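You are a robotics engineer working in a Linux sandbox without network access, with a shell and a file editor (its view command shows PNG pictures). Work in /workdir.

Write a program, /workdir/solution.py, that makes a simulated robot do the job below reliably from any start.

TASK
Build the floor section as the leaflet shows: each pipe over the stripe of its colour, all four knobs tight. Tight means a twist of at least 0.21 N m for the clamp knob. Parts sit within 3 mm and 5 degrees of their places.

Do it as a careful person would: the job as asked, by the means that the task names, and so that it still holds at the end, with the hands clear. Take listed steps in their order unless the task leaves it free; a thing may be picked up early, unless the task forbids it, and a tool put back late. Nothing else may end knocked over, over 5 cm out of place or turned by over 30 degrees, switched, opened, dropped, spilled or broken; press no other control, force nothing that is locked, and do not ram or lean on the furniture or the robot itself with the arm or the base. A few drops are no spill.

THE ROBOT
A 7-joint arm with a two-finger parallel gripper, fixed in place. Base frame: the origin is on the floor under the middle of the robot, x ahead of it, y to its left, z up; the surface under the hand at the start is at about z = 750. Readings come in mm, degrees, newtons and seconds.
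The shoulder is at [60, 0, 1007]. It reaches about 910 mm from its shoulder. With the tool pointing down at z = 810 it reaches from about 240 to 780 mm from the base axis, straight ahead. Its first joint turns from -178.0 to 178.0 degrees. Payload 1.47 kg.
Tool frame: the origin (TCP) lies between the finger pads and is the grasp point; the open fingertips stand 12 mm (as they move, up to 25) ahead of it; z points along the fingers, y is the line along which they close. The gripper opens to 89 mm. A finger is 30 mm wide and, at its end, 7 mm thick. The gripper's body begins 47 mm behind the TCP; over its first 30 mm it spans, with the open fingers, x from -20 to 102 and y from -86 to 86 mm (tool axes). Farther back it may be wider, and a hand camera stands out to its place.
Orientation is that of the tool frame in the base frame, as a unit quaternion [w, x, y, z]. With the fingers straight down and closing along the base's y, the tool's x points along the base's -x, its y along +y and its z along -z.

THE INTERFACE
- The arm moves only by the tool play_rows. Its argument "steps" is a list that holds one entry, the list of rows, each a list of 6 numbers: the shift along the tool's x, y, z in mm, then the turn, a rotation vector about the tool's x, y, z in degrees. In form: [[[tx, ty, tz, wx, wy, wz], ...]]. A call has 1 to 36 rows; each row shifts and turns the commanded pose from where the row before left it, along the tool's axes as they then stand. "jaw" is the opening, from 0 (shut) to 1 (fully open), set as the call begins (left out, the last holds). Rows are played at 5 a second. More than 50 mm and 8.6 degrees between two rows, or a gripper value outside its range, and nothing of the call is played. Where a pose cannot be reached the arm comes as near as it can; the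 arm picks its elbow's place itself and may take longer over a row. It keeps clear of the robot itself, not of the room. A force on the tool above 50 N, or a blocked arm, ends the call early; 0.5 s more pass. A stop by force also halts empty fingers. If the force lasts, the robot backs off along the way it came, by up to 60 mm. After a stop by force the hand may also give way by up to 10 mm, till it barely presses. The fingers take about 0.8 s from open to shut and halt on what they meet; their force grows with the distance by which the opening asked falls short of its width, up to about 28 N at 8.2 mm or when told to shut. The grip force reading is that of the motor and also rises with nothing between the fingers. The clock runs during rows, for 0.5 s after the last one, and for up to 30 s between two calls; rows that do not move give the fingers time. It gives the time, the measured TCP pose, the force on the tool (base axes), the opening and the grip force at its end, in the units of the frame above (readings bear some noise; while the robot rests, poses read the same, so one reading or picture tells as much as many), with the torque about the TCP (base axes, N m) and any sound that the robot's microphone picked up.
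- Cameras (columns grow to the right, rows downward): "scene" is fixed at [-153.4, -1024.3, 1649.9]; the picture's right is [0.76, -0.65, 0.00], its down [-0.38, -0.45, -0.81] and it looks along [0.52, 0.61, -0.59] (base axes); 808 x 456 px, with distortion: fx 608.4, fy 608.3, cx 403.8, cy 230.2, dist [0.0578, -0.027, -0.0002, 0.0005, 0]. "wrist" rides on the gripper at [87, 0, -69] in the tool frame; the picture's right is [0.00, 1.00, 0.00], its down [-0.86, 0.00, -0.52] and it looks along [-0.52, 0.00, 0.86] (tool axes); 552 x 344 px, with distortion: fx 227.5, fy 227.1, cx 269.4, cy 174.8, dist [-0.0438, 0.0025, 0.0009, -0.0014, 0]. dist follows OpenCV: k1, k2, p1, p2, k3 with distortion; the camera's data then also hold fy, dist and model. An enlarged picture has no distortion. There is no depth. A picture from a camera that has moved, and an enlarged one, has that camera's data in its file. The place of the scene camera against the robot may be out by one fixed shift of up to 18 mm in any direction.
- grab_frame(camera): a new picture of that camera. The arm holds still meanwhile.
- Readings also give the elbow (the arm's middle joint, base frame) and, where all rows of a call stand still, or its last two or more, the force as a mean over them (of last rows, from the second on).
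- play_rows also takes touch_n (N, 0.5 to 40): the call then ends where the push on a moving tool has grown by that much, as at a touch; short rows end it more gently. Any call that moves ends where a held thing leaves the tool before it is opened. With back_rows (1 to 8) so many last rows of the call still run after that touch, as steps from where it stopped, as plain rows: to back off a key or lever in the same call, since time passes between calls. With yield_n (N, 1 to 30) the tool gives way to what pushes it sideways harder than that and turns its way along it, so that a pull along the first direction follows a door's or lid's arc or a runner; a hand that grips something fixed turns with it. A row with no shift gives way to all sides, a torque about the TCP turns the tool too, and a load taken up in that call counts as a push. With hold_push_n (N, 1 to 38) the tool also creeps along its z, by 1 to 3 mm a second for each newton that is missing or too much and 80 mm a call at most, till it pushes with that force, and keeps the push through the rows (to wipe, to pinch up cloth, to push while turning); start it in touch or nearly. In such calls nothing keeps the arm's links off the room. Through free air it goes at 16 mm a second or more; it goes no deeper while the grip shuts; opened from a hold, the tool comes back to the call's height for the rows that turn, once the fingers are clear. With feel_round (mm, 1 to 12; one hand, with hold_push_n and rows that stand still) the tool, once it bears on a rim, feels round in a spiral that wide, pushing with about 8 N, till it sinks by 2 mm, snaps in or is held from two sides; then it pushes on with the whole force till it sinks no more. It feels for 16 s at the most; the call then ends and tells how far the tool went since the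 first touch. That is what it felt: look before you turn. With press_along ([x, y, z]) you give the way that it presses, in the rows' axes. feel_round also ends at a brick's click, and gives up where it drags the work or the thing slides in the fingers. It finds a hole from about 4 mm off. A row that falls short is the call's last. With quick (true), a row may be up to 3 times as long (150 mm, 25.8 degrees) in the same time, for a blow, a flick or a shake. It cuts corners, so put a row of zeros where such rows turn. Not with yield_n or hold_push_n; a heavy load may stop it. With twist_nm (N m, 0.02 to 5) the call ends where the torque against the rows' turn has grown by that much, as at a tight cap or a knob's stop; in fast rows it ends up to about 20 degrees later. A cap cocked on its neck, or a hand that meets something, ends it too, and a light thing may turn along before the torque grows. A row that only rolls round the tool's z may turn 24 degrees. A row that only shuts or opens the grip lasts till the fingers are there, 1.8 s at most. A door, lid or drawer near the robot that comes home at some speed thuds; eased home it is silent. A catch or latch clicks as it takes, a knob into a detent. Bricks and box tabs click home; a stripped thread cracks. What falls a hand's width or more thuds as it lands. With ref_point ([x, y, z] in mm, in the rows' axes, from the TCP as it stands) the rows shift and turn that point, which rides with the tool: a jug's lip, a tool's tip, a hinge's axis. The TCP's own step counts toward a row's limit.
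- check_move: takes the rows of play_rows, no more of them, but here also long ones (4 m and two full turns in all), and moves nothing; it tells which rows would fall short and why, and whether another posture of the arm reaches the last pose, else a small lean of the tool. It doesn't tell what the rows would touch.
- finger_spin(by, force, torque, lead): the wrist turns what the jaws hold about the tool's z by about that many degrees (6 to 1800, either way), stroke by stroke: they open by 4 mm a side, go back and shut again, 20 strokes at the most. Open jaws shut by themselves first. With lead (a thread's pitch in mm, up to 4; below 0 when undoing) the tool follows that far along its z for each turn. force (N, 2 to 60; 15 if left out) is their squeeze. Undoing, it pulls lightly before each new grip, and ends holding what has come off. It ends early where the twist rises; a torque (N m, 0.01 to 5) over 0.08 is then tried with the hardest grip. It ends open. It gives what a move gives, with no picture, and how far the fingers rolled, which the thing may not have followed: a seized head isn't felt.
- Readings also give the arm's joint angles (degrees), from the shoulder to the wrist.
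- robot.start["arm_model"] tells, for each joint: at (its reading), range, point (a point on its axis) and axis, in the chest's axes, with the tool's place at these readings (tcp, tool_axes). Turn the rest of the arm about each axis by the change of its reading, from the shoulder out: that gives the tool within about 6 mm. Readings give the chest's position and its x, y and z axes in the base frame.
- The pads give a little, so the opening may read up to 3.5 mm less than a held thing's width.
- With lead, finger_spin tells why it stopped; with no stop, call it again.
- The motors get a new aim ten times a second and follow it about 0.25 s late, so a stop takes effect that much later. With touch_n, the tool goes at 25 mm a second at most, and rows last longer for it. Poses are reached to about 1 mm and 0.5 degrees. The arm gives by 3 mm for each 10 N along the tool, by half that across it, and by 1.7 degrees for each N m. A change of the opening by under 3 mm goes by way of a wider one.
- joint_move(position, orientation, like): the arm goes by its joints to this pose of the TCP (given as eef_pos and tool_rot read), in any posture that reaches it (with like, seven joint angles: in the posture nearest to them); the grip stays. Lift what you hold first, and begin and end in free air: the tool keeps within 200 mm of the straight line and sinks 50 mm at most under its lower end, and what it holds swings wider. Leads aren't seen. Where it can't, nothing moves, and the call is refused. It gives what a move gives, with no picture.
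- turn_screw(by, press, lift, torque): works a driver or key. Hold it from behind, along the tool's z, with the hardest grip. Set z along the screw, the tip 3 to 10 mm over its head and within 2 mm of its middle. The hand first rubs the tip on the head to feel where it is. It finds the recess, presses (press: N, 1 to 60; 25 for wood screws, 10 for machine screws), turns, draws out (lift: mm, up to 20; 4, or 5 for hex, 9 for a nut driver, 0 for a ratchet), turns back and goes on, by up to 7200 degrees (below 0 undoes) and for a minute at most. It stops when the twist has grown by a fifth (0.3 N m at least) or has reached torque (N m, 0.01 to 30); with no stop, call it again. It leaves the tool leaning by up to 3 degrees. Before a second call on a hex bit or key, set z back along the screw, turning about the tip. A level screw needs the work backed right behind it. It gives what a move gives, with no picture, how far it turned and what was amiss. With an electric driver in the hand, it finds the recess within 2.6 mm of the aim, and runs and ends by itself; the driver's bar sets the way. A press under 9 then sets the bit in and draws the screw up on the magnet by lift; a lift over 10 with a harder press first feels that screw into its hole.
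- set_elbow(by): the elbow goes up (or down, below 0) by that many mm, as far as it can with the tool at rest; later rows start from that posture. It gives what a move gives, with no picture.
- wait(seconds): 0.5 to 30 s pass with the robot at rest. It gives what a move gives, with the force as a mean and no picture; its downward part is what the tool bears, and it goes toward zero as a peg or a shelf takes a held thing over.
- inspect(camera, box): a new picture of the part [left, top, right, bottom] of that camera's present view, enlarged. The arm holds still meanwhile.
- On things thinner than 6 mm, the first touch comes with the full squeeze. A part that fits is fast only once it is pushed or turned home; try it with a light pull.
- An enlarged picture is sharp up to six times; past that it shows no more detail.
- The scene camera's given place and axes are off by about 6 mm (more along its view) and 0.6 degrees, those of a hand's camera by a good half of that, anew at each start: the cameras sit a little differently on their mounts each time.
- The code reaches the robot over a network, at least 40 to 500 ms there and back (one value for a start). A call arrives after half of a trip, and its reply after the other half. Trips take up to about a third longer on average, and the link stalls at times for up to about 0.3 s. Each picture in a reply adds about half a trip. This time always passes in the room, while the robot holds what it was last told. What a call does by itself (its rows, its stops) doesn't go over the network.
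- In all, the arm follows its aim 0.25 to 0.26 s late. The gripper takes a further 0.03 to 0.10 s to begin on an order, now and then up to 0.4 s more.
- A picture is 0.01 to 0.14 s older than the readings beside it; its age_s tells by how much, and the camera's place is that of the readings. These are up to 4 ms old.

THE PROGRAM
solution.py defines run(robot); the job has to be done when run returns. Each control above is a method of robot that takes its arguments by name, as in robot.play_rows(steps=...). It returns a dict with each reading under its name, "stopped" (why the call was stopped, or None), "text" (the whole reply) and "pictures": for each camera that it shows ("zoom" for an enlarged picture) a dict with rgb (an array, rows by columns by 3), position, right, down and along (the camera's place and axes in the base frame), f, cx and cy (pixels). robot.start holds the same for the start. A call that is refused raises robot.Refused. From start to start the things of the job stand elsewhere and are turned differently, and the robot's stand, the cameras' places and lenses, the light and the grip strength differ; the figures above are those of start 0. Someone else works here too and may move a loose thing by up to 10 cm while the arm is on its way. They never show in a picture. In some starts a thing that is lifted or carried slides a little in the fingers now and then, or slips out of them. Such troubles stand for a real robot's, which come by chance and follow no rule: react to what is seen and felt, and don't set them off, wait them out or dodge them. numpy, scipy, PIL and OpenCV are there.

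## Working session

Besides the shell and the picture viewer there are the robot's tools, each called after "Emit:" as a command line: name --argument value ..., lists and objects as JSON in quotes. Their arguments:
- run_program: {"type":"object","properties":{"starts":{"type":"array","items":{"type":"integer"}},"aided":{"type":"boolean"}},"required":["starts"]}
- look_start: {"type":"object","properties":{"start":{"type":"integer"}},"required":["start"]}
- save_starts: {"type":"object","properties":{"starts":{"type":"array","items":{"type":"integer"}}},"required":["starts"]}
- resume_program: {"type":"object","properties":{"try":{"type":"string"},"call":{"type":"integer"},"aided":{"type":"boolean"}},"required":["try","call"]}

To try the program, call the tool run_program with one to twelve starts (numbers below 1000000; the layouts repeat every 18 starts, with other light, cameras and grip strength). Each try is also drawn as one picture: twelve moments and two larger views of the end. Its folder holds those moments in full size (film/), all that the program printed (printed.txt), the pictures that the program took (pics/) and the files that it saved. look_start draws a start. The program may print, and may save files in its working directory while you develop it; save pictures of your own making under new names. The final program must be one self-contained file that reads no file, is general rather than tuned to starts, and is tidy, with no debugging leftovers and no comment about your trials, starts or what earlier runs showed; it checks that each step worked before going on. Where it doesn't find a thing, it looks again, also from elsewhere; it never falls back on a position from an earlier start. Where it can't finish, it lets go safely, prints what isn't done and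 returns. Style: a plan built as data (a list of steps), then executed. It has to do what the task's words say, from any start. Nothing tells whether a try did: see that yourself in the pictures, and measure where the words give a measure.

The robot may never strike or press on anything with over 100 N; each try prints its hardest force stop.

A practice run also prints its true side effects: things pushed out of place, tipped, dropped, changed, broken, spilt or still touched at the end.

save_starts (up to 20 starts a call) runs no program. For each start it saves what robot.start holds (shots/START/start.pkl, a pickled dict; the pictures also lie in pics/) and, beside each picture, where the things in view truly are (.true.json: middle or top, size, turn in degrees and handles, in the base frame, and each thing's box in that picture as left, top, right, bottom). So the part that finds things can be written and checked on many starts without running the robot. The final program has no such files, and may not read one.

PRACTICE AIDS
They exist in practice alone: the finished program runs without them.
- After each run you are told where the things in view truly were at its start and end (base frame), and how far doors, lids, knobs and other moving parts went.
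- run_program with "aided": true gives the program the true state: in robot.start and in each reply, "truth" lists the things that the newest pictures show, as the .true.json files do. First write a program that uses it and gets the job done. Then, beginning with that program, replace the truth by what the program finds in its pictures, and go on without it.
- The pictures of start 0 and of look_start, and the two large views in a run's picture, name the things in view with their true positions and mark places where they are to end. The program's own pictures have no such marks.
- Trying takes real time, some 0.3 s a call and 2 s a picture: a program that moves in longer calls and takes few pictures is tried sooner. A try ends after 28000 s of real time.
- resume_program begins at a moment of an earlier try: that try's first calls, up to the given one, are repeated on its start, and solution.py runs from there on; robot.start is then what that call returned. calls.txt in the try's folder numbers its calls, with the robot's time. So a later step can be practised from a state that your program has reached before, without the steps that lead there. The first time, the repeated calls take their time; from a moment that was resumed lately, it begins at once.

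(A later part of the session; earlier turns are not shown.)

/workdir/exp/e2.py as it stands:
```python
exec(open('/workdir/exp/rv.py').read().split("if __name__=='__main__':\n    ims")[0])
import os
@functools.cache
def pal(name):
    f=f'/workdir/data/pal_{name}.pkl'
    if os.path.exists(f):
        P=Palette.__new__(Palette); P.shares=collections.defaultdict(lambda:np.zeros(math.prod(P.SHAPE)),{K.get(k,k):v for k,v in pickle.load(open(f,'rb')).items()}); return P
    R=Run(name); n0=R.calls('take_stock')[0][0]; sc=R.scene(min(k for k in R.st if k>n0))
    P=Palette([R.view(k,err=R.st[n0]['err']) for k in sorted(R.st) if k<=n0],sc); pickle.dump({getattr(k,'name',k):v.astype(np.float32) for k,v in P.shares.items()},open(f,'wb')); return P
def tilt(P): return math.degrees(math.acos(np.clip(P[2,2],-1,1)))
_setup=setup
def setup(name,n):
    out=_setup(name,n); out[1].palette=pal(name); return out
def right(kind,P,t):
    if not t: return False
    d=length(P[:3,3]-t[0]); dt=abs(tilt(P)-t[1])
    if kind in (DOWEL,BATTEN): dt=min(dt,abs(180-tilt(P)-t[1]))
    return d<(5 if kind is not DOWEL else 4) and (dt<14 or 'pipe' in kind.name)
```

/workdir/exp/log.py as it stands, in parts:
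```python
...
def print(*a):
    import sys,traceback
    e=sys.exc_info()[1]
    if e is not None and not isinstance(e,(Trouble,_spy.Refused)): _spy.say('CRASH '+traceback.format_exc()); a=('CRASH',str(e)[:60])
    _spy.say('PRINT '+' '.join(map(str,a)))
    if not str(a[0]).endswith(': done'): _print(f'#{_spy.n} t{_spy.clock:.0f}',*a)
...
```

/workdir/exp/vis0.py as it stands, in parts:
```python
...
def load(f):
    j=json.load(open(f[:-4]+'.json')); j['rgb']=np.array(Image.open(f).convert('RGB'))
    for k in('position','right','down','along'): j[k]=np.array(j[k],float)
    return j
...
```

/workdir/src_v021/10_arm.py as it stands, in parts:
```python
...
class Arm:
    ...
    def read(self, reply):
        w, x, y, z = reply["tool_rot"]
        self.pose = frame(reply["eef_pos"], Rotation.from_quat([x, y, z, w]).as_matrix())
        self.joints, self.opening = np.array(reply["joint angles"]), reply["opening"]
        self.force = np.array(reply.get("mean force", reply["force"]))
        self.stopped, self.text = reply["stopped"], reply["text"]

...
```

```bash
cd /workdir; cat > exp/e4.py <<'E'
exec(open('/workdir/exp/e2.py').read())
res=sum([pickle.load(open(f'/workdir/data/res{i}.pkl','rb')) for i in (0,1)],[]); res.sort(key=lambda r:(r[2],r[0],r[1]))
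sc=lambda r:r[2]+0.5*r[4]
f=lambda r:'-' if r is None else f'{r[0]}{r[2]:.2f}/{r[4]:.2f}'+('' if r[5] else '!')
line=''
for name,n,k,t,rows,t1,t2 in res:
    if 'pipe' in k and name[-2:] in('22','27','25','35') and n>480: continue
    good=max([r for r in rows if r[6]],key=sc,default=None); bad=max([r for r in rows if not r[6] and r[5] and r[3]>20],key=sc,default=None); A=[r for r in rows if r[0]=='A']
    line+=f"{k[:3]} {name[-2:]}:{n} {'t%d'%t[1] if t else 'none'} +{f(good)} x{f(bad)} A{'ok' if A and A[0][6] else 'BAD' if A else '-'} | "
print(line); print(np.mean([r[5:] for r in res],axis=0))
E
python3 exp/e4.py
```

```text
bat 20:478 none +- xA0.96/0.58 ABAD | bat 20:488 t0 +B0.94/0.80 x- Aok | bat 22:545 t0 +B0.94/0.82 x- Aok | bat 25:486 none +- xB0.95/0.81 ABAD | bat 35:452 t180 +B0.95/0.85 x- Aok | blu 20:345 t136 +A0.99/0.68 x- Aok | blu 24:919 t76 +A0.94/0.31 xB0.85/0.32 Aok | blu 24:931 t76 +A0.97/0.41 xB0.86/0.40 Aok | blu 25:348 t3 +B1.00/0.64 x- Aok | blu 31:626 t110 +A0.98/0.50 x- Aok | dow 18:147 t90 +- xB0.53/0.90 ABAD | dow 18:157 none +- x- A- | dow 18:179 none +- xB0.19/0.79 A- | dow 18:232 none +- xA0.79/-0.83 ABAD | dow 18:254 none +- xA0.62/-0.85 ABAD | dow 18:856 t90 +B0.78/0.30 xB0.00/0.08 Aok | dow 18:941 t90 +A0.75/0.85 xB0.15/0.32 Aok | dow 20:83 t90 +B0.92/0.75 x- Aok | dow 20:93 t90 +B0.88/0.82 x- Aok | dow 21:139 t126 +B0.69/0.69 xA0.72/0.64 ABAD | dow 21:149 t0 +B0.90/0.59 xB0.50/0.09 Aok | dow 21:160 t0 +B0.61/0.56 x- Aok | dow 21:173 t126 +B0.66/0.73 x- Aok | dow 21:217 t90 +A0.74/0.67 xB0.66/0.11 Aok | dow 21:240 t90 +A0.68/0.76 x- Aok | dow 22:180 t90 +A0.83/0.71 x- Aok | dow 22:191 t90 +A0.79/0.78 x- Aok | dow 24:81 t90 +A0.95/0.75 x- Aok | dow 24:93 t90 +A0.92/0.82 x- Aok | dow 24:113 t90 +A0.82/0.73 x- Aok | dow 24:125 t90 +B0.80/0.82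 xB0.22/0.16 Aok | dow 24:217 t0 +B0.96/0.62 x- Aok | dow 24:273 t90 +A0.77/0.77 x- Aok | dow 24:328 t90 +B0.72/0.75 x- Aok | dow 24:398 none +- x- A- | dow 24:409 none +- xB0.29/0.89 A- | dow 24:984 none +- x- A- | dow 24:1038 none +- xA0.75/-0.15 ABAD | dow 25:102 t90 +A0.77/0.63 x- Aok | dow 25:112 t90 +A0.76/0.62 xB0.33/0.13 Aok | dow 27:80 t90 +A0.99/0.71 xB0.60/0.05 Aok | dow 27:102 t90 +B0.92/0.77 xB0.34/0.32 Aok | dow 27:133 t0 +A0.99/0.58 x- Aok | dow 27:199 t90 +A0.88/0.69 x- Aok | dow 27:211 t90 +A0.94/0.78 x- Aok | dow 29:128 t90 +B0.71/0.81 xB0.16/0.33 Aok | dow 29:139 t90 +A0.70/0.86 x- Aok | dow 29:209 t90 +A0.63/0.86 x- Aok | dow 29:219 t90 +A0.73/0.87 x- Aok | dow 29:229 t90 +B0.73/0.85 x- Aok | dow 29:271 t90 +A0.90/0.58 xB0.94/0.47 Aok | dow 32:215 t0 +B0.63/0.21 xA0.78/-0.83 ABAD | dow 32:225 none +- x- A- | dow 32:237 t0 +- x- A- | dow 32:260 none +- xB0.35/0.49 A- | dow 32:308 none +- xB0.26/0.94 A- | dow 32:331 none +- xB0.52/0.37 A- | dow 32:462 t90 +- xB0.53/0.30 A- | dow 32:671 t90 +B0.53/0.94! x- A- | dow 32:754 t90 +- xB0.29/0.37 ABAD | dow 32:766 t90 +B0.60/0.65 xB0.09/0.35 A- | dow 33:102 t90 +- xA0.74/-0.85 ABAD | dow 33:115 none +- xA0.63/-0.90 ABAD | dow 33:126 none +- xB0.38/0.09 A- | dow 33:193 t90 +A0.66/0.71 x- Aok | dow 33:213 t90 +A0.71/0.79 x- Aok | dow 35:176 t0 +A0.98/0.63 x- Aok | gua 20:435 t0 +B1.00/0.73 xB0.73/0.72 Aok | gua 22:620 none +- xA0.75/-0.86 ABAD | gua 22:642 none +- xA0.83/-0.81 ABAD | gua 22:686 t0 +B0.91/0.81! xB0.69/0.74 ABAD | gua 22:769 t0 +B0.88/0.80! xB0.68/0.78 ABAD | gua 24:984 t0 +- xA0.83/-0.01 ABAD | gua 24:994 t154 +A0.80/0.15 xB0.37/0.21 Aok | gua 24:1038 t0 +B1.00/0.86 x- Aok | gua 24:1203 t180 +A0.82/0.67 x- Aok | gua 24:1213 t180 +B0.80/0.77 x- Aok | gua 24:1262 t180 +A0.79/0.80 x- Aok | gua 24:1287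 t180 +B0.82/0.79 x- Aok | gua 24:1311 t180 +B0.79/0.80 x- Aok | gua 24:1335 none +- xB0.81/0.82 ABAD | gua 24:1360 t180 +A0.81/0.80 x- Aok | gua 25:440 t0 +B1.00/0.55 x- Aok | gua 27:459 t90 +- xA0.87/-0.91 ABAD | gua 27:469 t90 +- xA0.64/-0.90 ABAD | gua 27:490 t90 +- xA0.80/-0.79 ABAD | gua 27:556 t0 +A0.99/0.79 x- Aok | gua 27:1091 none +- xB0.23/0.50 A- | gua 31:703 t25 +B1.00/0.70! xB0.73/0.68 ABAD | gua 31:714 none +- xB0.39/-0.07 A- | gua 31:724 t25 +B1.00/0.39! xA0.75/0.36 ABAD | gua 31:735 t25 +B1.00/0.65! xB0.72/0.62 ABAD | gua 31:783 t0 +B1.00/0.15 xB0.00/0.22 Aok | joi 18:921 t49 +A0.62/0.14 x- Aok | joi 18:931 t49 +A0.63/0.12 x- Aok | joi 18:951 none +- x- A- | joi 20:262 t0 +B0.97/0.82 xB0.65/0.80 Aok | joi 24:762 t0 +B1.00/0.81 xB0.70/0.78 Aok | joi 24:820 t0 +A0.96/0.86 xB0.63/0.86 Aok | joi 27:112 t0 +A0.89/0.86 xB0.63/0.85 Aok | joi 31:242 t0 +B0.95/0.83 xB0.67/0.81 Aok | joi 31:286 t90 +B0.96/0.84 x- Aok | joi 31:296 t90 +B0.91/0.86 x- Aok | joi 31:337 t90 +B0.70/0.67 x- A- | joi 31:348 none +- x- A- | joi 31:358 none +- xA0.63/-0.79 ABAD | joi 31:427 none +- x- A- | joi 31:638 none +- x- A- | joi 31:783 t90 +- xB0.49/0.49 A- | joi 32:671 t0 +B0.91/0.80 xB0.59/0.79 Aok | kno 20:571 none +- xB1.00/0.62 ABAD | kno 21:229 none +- xB0.92/0.64 ABAD | kno 22:588 none +- xB1.00/0.75 ABAD | kno 22:598 none +- xB1.00/0.76 ABAD | kno 22:608 none +- xA0.73/0.00 ABAD | kno 22:631 none +- x- A- | kno 27:90 none +- x- A- | kno 27:102 none +- xA0.85/-0.61 ABAD | kno 31:867 none +- xB1.00/0.70 A- | kno 31:877 none +- xB0.99/0.69 ABAD | kno 31:1537 none +- x- A- | kno 31:1559 none +- xB1.00/0.77 ABAD | red 18:1087 t45 +A0.94/0.56 x- Aok | red 22:301 t173 +B0.80/0.60! x- A- | red 22:311 t173 +B0.86/0.67! x- A- | red 22:322 none +- x- A- | red 22:384 none +- x- A- | red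 32:754 t15 +A0.94/0.66 x- Aok | red 35:463 t15 +B0.94/0.32! x- A- | 
[1.9 3.3]
```

```bash
cd /workdir && ls src exp && wc -l src/*.py && cat src/00_head.py src/10_arm.py
```

```text
exp:
a1.py
a2.py
a3.py
a4.py
a5.py
a6.py
a7.py
ba1.py
build.sh
c1.py
c2.py
c3.py
cal.pkl
cr.py
d1.py
data.py
det.py
dev.py
drop.py
drops.pkl
drops.py
e1.py
e2.py
e3.py
e4.py
e5.py
e6.py
ed.py
ev.py
f1.py
f2.py
f3.py
f4.py
f5.py
found.pkl
g1.py
ik1.py
keep.sh
leaf.py
lib0.py
log.py
meas.py
meas2.py
meas3.py
mkset.py
mont.py
noknob.py
nospin.py
off.py
pic.py
pl.py
rep.py
rep14.py
rv.py
scene0.pkl
scene1.pkl
scene10.pkl
scene11.pkl
scene14.pkl
scene15.pkl
scene16.pkl
scene2.pkl
scene3.pkl
scene4.pkl
scene5.pkl
scene6.pkl
scene7.pkl
scene8.pkl
scene9.pkl
short.py
show.py
sm.py
sv_019_start19.pkl
sv_019_start21.pkl
sv_019_start22.pkl
sv_019_start23.pkl
sv_019_start24.pkl
sv_019_start26.pkl
sv_019_start28.pkl
sv_019_start30.pkl
sv_019_start34.pkl
sv_020_start18.pkl
vis0.py

src:
00_head.py
10_arm.py
20_vision.py
30_parts.py
33_colour.py
35_find.py
40_scene.py
50_rig.py
60_build.py
   159 src/00_head.py
   175 src/10_arm.py
   266 src/20_vision.py
   209 src/30_parts.py
   120 src/33_colour.py
   307 src/35_find.py
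   340 src/40_scene.py
   282 src/50_rig.py
   366 src/60_build.py
  2224 total
"""Builds the floor section: dowels, joists, pipes, guards, battens and clamp knobs.

The hand camera is calibrated on the stripes of the base, the table is surveyed, and a plan
(a list of steps, one for each part) is built and carried out. Lengths are mm, angles degrees.
"""
import collections
import copy
import functools
import itertools
import math
from dataclasses import dataclass, field

import cv2
import numpy as np
from scipy.ndimage import gaussian_filter
from scipy.optimize import least_squares
from scipy.spatial import ConvexHull
from scipy.spatial.transform import Rotation

UP = np.array([0.0, 0.0, 1.0])


class Trouble(Exception):
    """An attempt went wrong; the message says what was seen or felt."""


# ----------------------------------------------------------------------------- geometry

def frame(position=(0, 0, 0), rotation=np.eye(3)):
    result = np.eye(4)
    result[:3, :3], result[:3, 3] = rotation, position
    return result


def turn(vector):
    """The rotation matrix of a rotation vector in degrees."""
    return cv2.Rodrigues(np.radians(np.asarray(vector, float)))[0]


def turns(vectors):
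    """The same for an array of vectors."""
    return Rotation.from_rotvec(vectors.reshape(-1, 3), degrees=True).as_matrix().reshape(vectors.shape + (3,))


def turn_of(rotation):
    return Rotation.from_matrix(rotation).as_rotvec(degrees=True)


def level(position, yaw=0.0):
    return frame(position, turn([0, 0, yaw]))


def pointing(heading, tilt=0.0):
    """Tool axes: fingers down, camera toward `heading`, leaning by `tilt` toward the camera."""
    return turn([0, 0, heading]) @ np.diag([1.0, -1.0, -1.0]) @ turn([0, tilt, 0])


def shifted(pose, vector):
    return frame(pose[:3, 3] + vector, pose[:3, :3])


def apply(pose, points):
    return np.asarray(points, float) @ pose[:3, :3].T + pose[:3, 3]


def inverse(pose):
    return frame(-pose[:3, 3] @ pose[:3, :3], pose[:3, :3].T)


def yaw_of(pose):
    return math.degrees(math.atan2(pose[1, 0], pose[0, 0]))


def wrap(angle, period=360.0):
    return (angle + period / 2) % period - period / 2


def length(vector):
    return float(np.linalg.norm(vector))


def unit(vectors):
    return vectors / np.maximum(np.linalg.norm(vectors, axis=-1, keepdims=True), 1e-9)


def apart(a, b):
    """The horizontal distance between two poses."""
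    return length(a[:2, 3] - b[:2, 3])


def corners(low, high):
    return np.array(list(itertools.product(*zip(low, high))), float)


def ring(radius, z, middle=(0, 0), count=24):
    """A closed anticlockwise circle."""
    angle = np.linspace(0, 2 * math.pi, count + 1)
    return np.c_[middle[0] + radius * np.cos(angle), middle[1] + radius * np.sin(angle), 0 * angle + z]


def rectangle(x0, x1, y0, y1, z):
    """A closed anticlockwise rectangle."""
    return np.array([[x0, y0, z], [x1, y0, z], [x1, y1, z], [x0, y1, z], [x0, y0, z]], float)


def shell(low, high, spacing):
    """Points all over the faces of a block."""
    lines = [np.linspace(a, b, math.ceil((b - a) / spacing) + 1) for a, b in zip(low, high)]
    grid = np.stack(np.meshgrid(*lines), axis=-1).reshape(-1, 3)
    return grid[((grid == low) | (grid == high)).any(axis=1)]


class Box:
    """A solid block, from `low` to `high` in the axes of `pose`."""

    def __init__(self, pose, low, high):
        self.pose = pose @ frame(np.add(low, high) / 2)
        self.half = np.subtract(high, low) / 2
        self.corners = apply(pose, corners(low, high))
        self.low, self.high = self.bounds = np.array([self.corners.min(axis=0), self.corners.max(axis=0)])
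        self.back = inverse(self.pose)

    def distance(self, points):
        """Signed distances of points from the surface."""
        out = np.abs(apply(self.back, points)) - self.half
        return np.linalg.norm(np.maximum(out, 0), axis=-1) + np.minimum(out.max(axis=-1), 0)

    def entry(self, eye, rays, margin=0.0):
        """After how many of its lengths each ray from the eye enters the box; infinite where it misses."""
        start, half = apply(self.back, eye), np.maximum(self.half + margin, 0)
        one, two = ((side * half - start) / (rays @ self.pose[:3, :3] + 1e-9) for side in (-1, 1))
        enter, leave = np.minimum(one, two).max(axis=-1), np.maximum(one, two).min(axis=-1)
        return np.where((enter < leave) & (leave > 0), enter, np.inf)


def among(boxes, points, margin=0.0):
    """The boxes that reach into the space round the points."""
    if not len(boxes) or not len(points):
        return []
    bounds = np.array([box.bounds for box in boxes])
    near = (bounds[:, 0] < points.max(axis=0) + margin) & (bounds[:, 1] > points.min(axis=0) - margin)
    return list(itertools.compress(boxes, near.all(axis=1)))


def hidden(eye, points, boxes):
    """Which of the points the boxes hide from the eye."""
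    result = np.zeros(len(points), bool)
    for box in among(boxes, np.vstack([points, eye])):
        result |= box.entry(eye, points - eye) < 0.99
    return result


def clearance(points, boxes, most=25.0):
    """How far each point is from the nearest of the boxes, up to `most`."""
    least = np.full(len(points), float(most))
    for box in among(boxes, points, most):
        near = ((points > box.low - most) & (points < box.high + most)).all(axis=1)
        least[near] = np.minimum(least[near], box.distance(points[near]))
    return least

# ----------------------------------------------------------------------------- the arm

FULL_OPENING = 89.0
CAMERA = np.array([87.0, 0.0, -69.0])  # its nominal place in the tool's axes


def tip_length(opening):
    """How far the fingertips stand ahead of the TCP; the fingers swing on 55 mm links."""
    sine = 0.645 - (FULL_OPENING - opening) / 110
    return 12 + 55 * (math.sqrt(1 - sine * sine) - 0.764)


def finger_blocks(opening):
    """The fingers and their links as blocks (low corner, high corner) in tool axes, the tips first."""
    gap, tip = opening / 2, tip_length(opening)
    finger = [(10, 7, 4, 0), (15, 7, 42, 3.5), (10, 13.5, 42, 12), (17, 19, 75, 39), (8, 33, 62, 48), (8, 42, 100, 60)]
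    return [((-x, min(s * gap, s * (gap + y)), tip - top), (x, max(s * gap, s * (gap + y)), tip - foot))
            for x, y, top, foot in finger for s in (-1, 1)]


BODY_BLOCKS = [((-21, -51, -80), (21, 51, -47)), ((-38, -51, -150), (38, 51, -77)), ((-57, -19, -120), (-30, 19, -77)),
               ((72, -19, -105), (108, 19, -58)), ((30, -9, -140), (80, 9, -85)), ((-46, -46, -300), (46, 46, -150))]
HAND_CORNERS = np.vstack([corners(*block) for block in finger_blocks(40)[:4] + BODY_BLOCKS])


@functools.cache
def hand_points(opening):
    """Points on the fingertips, and points on the rest of the hand."""
    fingers = finger_blocks(opening)
    return (np.vstack([shell(*block, 4) for block in fingers[:6]]),
            np.vstack([shell(*block, 10) for block in fingers[6:] + BODY_BLOCKS[:-1]] + [shell(*BODY_BLOCKS[-1], 20)]))


class Chain:
    """The kinematics of the arm, with the elbow kept up."""

    def __init__(self, start):
        model = start["arm_model"]
        chest = frame(start["chest position"], np.transpose(start["chest axes"]))
        self.zero, self.limits = np.array(model["at"]), np.array(model["range"]) + [3, -3]
        self.points = apply(chest, model["point"])
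        self.axes = unit(np.array(model["axis"]) @ chest[:3, :3].T)
        self.tool = chest @ frame(model["tcp"], Rotation.from_matrix(np.transpose(model["tool_axes"])).as_matrix())
        self.shoulder = self.points[0]

    def forward(self, joints):
        """The tool's pose, and a point and the axis of each joint."""
        moved, points, axes = np.eye(4), np.zeros((7, 3)), np.zeros((7, 3))
        for i in range(7):
            points[i], axes[i] = apply(moved, self.points[i]), moved[:3, :3] @ self.axes[i]
            rotation = turn(axes[i] * (joints[i] - self.zero[i]))
            moved = frame(points[i] - rotation @ points[i], rotation) @ moved
        return moved @ self.tool, points, axes

    def bearing(self, point):
        return math.degrees(math.atan2(point[1] - self.shoulder[1], point[0] - self.shoulder[0]))

    def radius(self, point):
        return length(point[:2] - self.shoulder[:2])

    def polar(self, pose):
        """Radius, bearing, height, heading against the bearing, and the two angles of lean."""
        bearing = self.bearing(pose[:3, 3])
        local = turn([0, 0, -bearing]) @ pose[:3, :3]
        lean = unit(np.cross(local[:, 2], UP)) * math.degrees(math.acos(min(1, -local[2, 2])))
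        return np.r_[self.radius(pose[:3, 3]), bearing, pose[2, 3], yaw_of(turn(-lean) @ local), lean[:2]]

    def from_polar(self, polar):
        radius, bearing, z, heading, *lean = polar
        return level([*self.shoulder[:2], z], bearing) @ frame([radius, 0, 0], turn([*lean, 0]) @ pointing(heading))

    def solve(self, pose, seed=None):
        """Joint angles that reach the pose with some room to spare, or None."""
        wrist = apply(pose, [0, 0, -247])
        if length(wrist - self.shoulder) > 730:
            return None
        if seed is None:
            bearing = self.bearing(wrist)
            seed = [bearing, 5, 0, 100, 0, 70, -self.polar(pose)[3]]
        joints = np.array(seed, float)
        for _ in range(30):
            now, points, axes = self.forward(joints)
            error = np.r_[(pose[:3, 3] - now[:3, 3]) / 5, turn_of(pose[:3, :3] @ now[:3, :3].T), -0.05 * joints[2]]
            if np.abs(error[:6]).max() < 0.1:
                return joints if length(points[4] - self.shoulder) < 642 else None
            slope = np.vstack([np.radians(np.cross(axes, now[:3, 3] - points).T) / 5, axes.T, 0.05 * np.eye(7)[2]])
            step = np.linalg.solve(slope.T @ slope + 1e-3 * np.eye(7), slope.T @ error)
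            joints = np.clip(joints + step * min(1, 25 / np.abs(step).max()), *self.limits.T)
        return None


def between(start, goal, stride, swing=8.0):
    """Poses on the straight way to the goal, at most `stride` mm and `swing` degrees apart."""
    shift, rotation = goal[:3, 3] - start[:3, 3], turn_of(goal[:3, :3] @ start[:3, :3].T)
    count = max(1, math.ceil(length(shift) / stride), math.ceil(length(rotation) / swing))
    return [frame(start[:3, 3] + shift * i / count, turn(rotation * i / count) @ start[:3, :3])
            for i in range(1, count + 1)]


def nearest_on(path, pose):
    """The pose on a path of rows that lies nearest to the given one."""
    poses = [point for a, b in zip(path, path[1:]) for point in [a, *between(a, b, 0.1)]]
    return min(poses, key=lambda point: length(point[:3, 3] - pose[:3, 3]))


class Arm:
    """Plays rows between absolute poses, and keeps the latest readings."""

    def __init__(self, robot):
        self.robot, self.chain = robot, Chain(robot.start)
        self.read(robot.start)
        self.aim = self.pose  # the commanded pose, from which rows count
        self.aim_known = True
        self.lately = self.pose  # where the tool was a moment before its last move ended

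    def read(self, reply):
        w, x, y, z = reply["tool_rot"]
        self.pose = frame(reply["eef_pos"], Rotation.from_quat([x, y, z, w]).as_matrix())
        self.joints, self.opening = np.array(reply["joint angles"]), reply["opening"]
        self.force = np.array(reply.get("mean force", reply["force"]))
        self.stopped, self.text = reply["stopped"], reply["text"]

    @staticmethod
    def rows(path):
        steps = [inverse(a) @ b for a, b in zip(path, path[1:])]
        return [[round(float(value), 4) for value in np.r_[step[:3, 3], turn_of(step[:3, :3])]] for step in steps]

    def play(self, poses, opening=None, **options):
        """Plays the poses as rows. True if nothing stopped them."""
        if opening is not None:
            options["jaw"] = opening / FULL_OPENING
        for first in range(0, len(poses), 36):
            path = [self.aim, *poses[first:first + 36]]
            self.read(self.robot.play_rows(steps=[self.rows(path)], **options))
            self.lately = path[max(0, int(np.argmin([apart(pose, self.pose) for pose in path])) - 2)]
            if "row's line" in self.text:
                self.aim = nearest_on(path, self.pose)
            elif self.stopped or "hold_push_n" in options:
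                self.aim, self.aim_known = self.pose, False
            else:
                self.aim = path[-1]
            if self.stopped:
                return False
        return True

    def move(self, goal, stride=45.0, **options):
        return self.play(between(self.aim, goal, stride), **options)

    def home_in(self, goal):
        """Nudges the aim till the tool is where it should be, to a few tenths of a mm."""
        for _ in range(3):
            miss = inverse(self.pose) @ goal
            if length((goal - self.pose)[:2, 3]) < 0.4 and length(turn_of(miss[:3, :3])) < 0.3:
                return
            self.move(self.aim @ miss, 4)

    def grip(self, opening):
        self.play([self.aim], opening)

    def spin(self, **options):
        self.read(self.robot.finger_spin(**options))
        self.aim, self.aim_known = self.pose, False

    def jump(self, goal):
        """Goes by the joints, into the posture with the elbow up; the aim is then known again."""
        joints = self.chain.solve(goal)
        if joints is None:
            return
        x, y, z, w = Rotation.from_matrix(goal[:3, :3]).as_quat()
        try:
            self.read(self.robot.joint_move(position=goal[:3, 3].tolist(), orientation=[w, x, y, z], like=joints.tolist()))
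        except self.robot.Refused:
            return
        self.aim, self.aim_known = (self.pose, False) if self.stopped else (goal, True)
```

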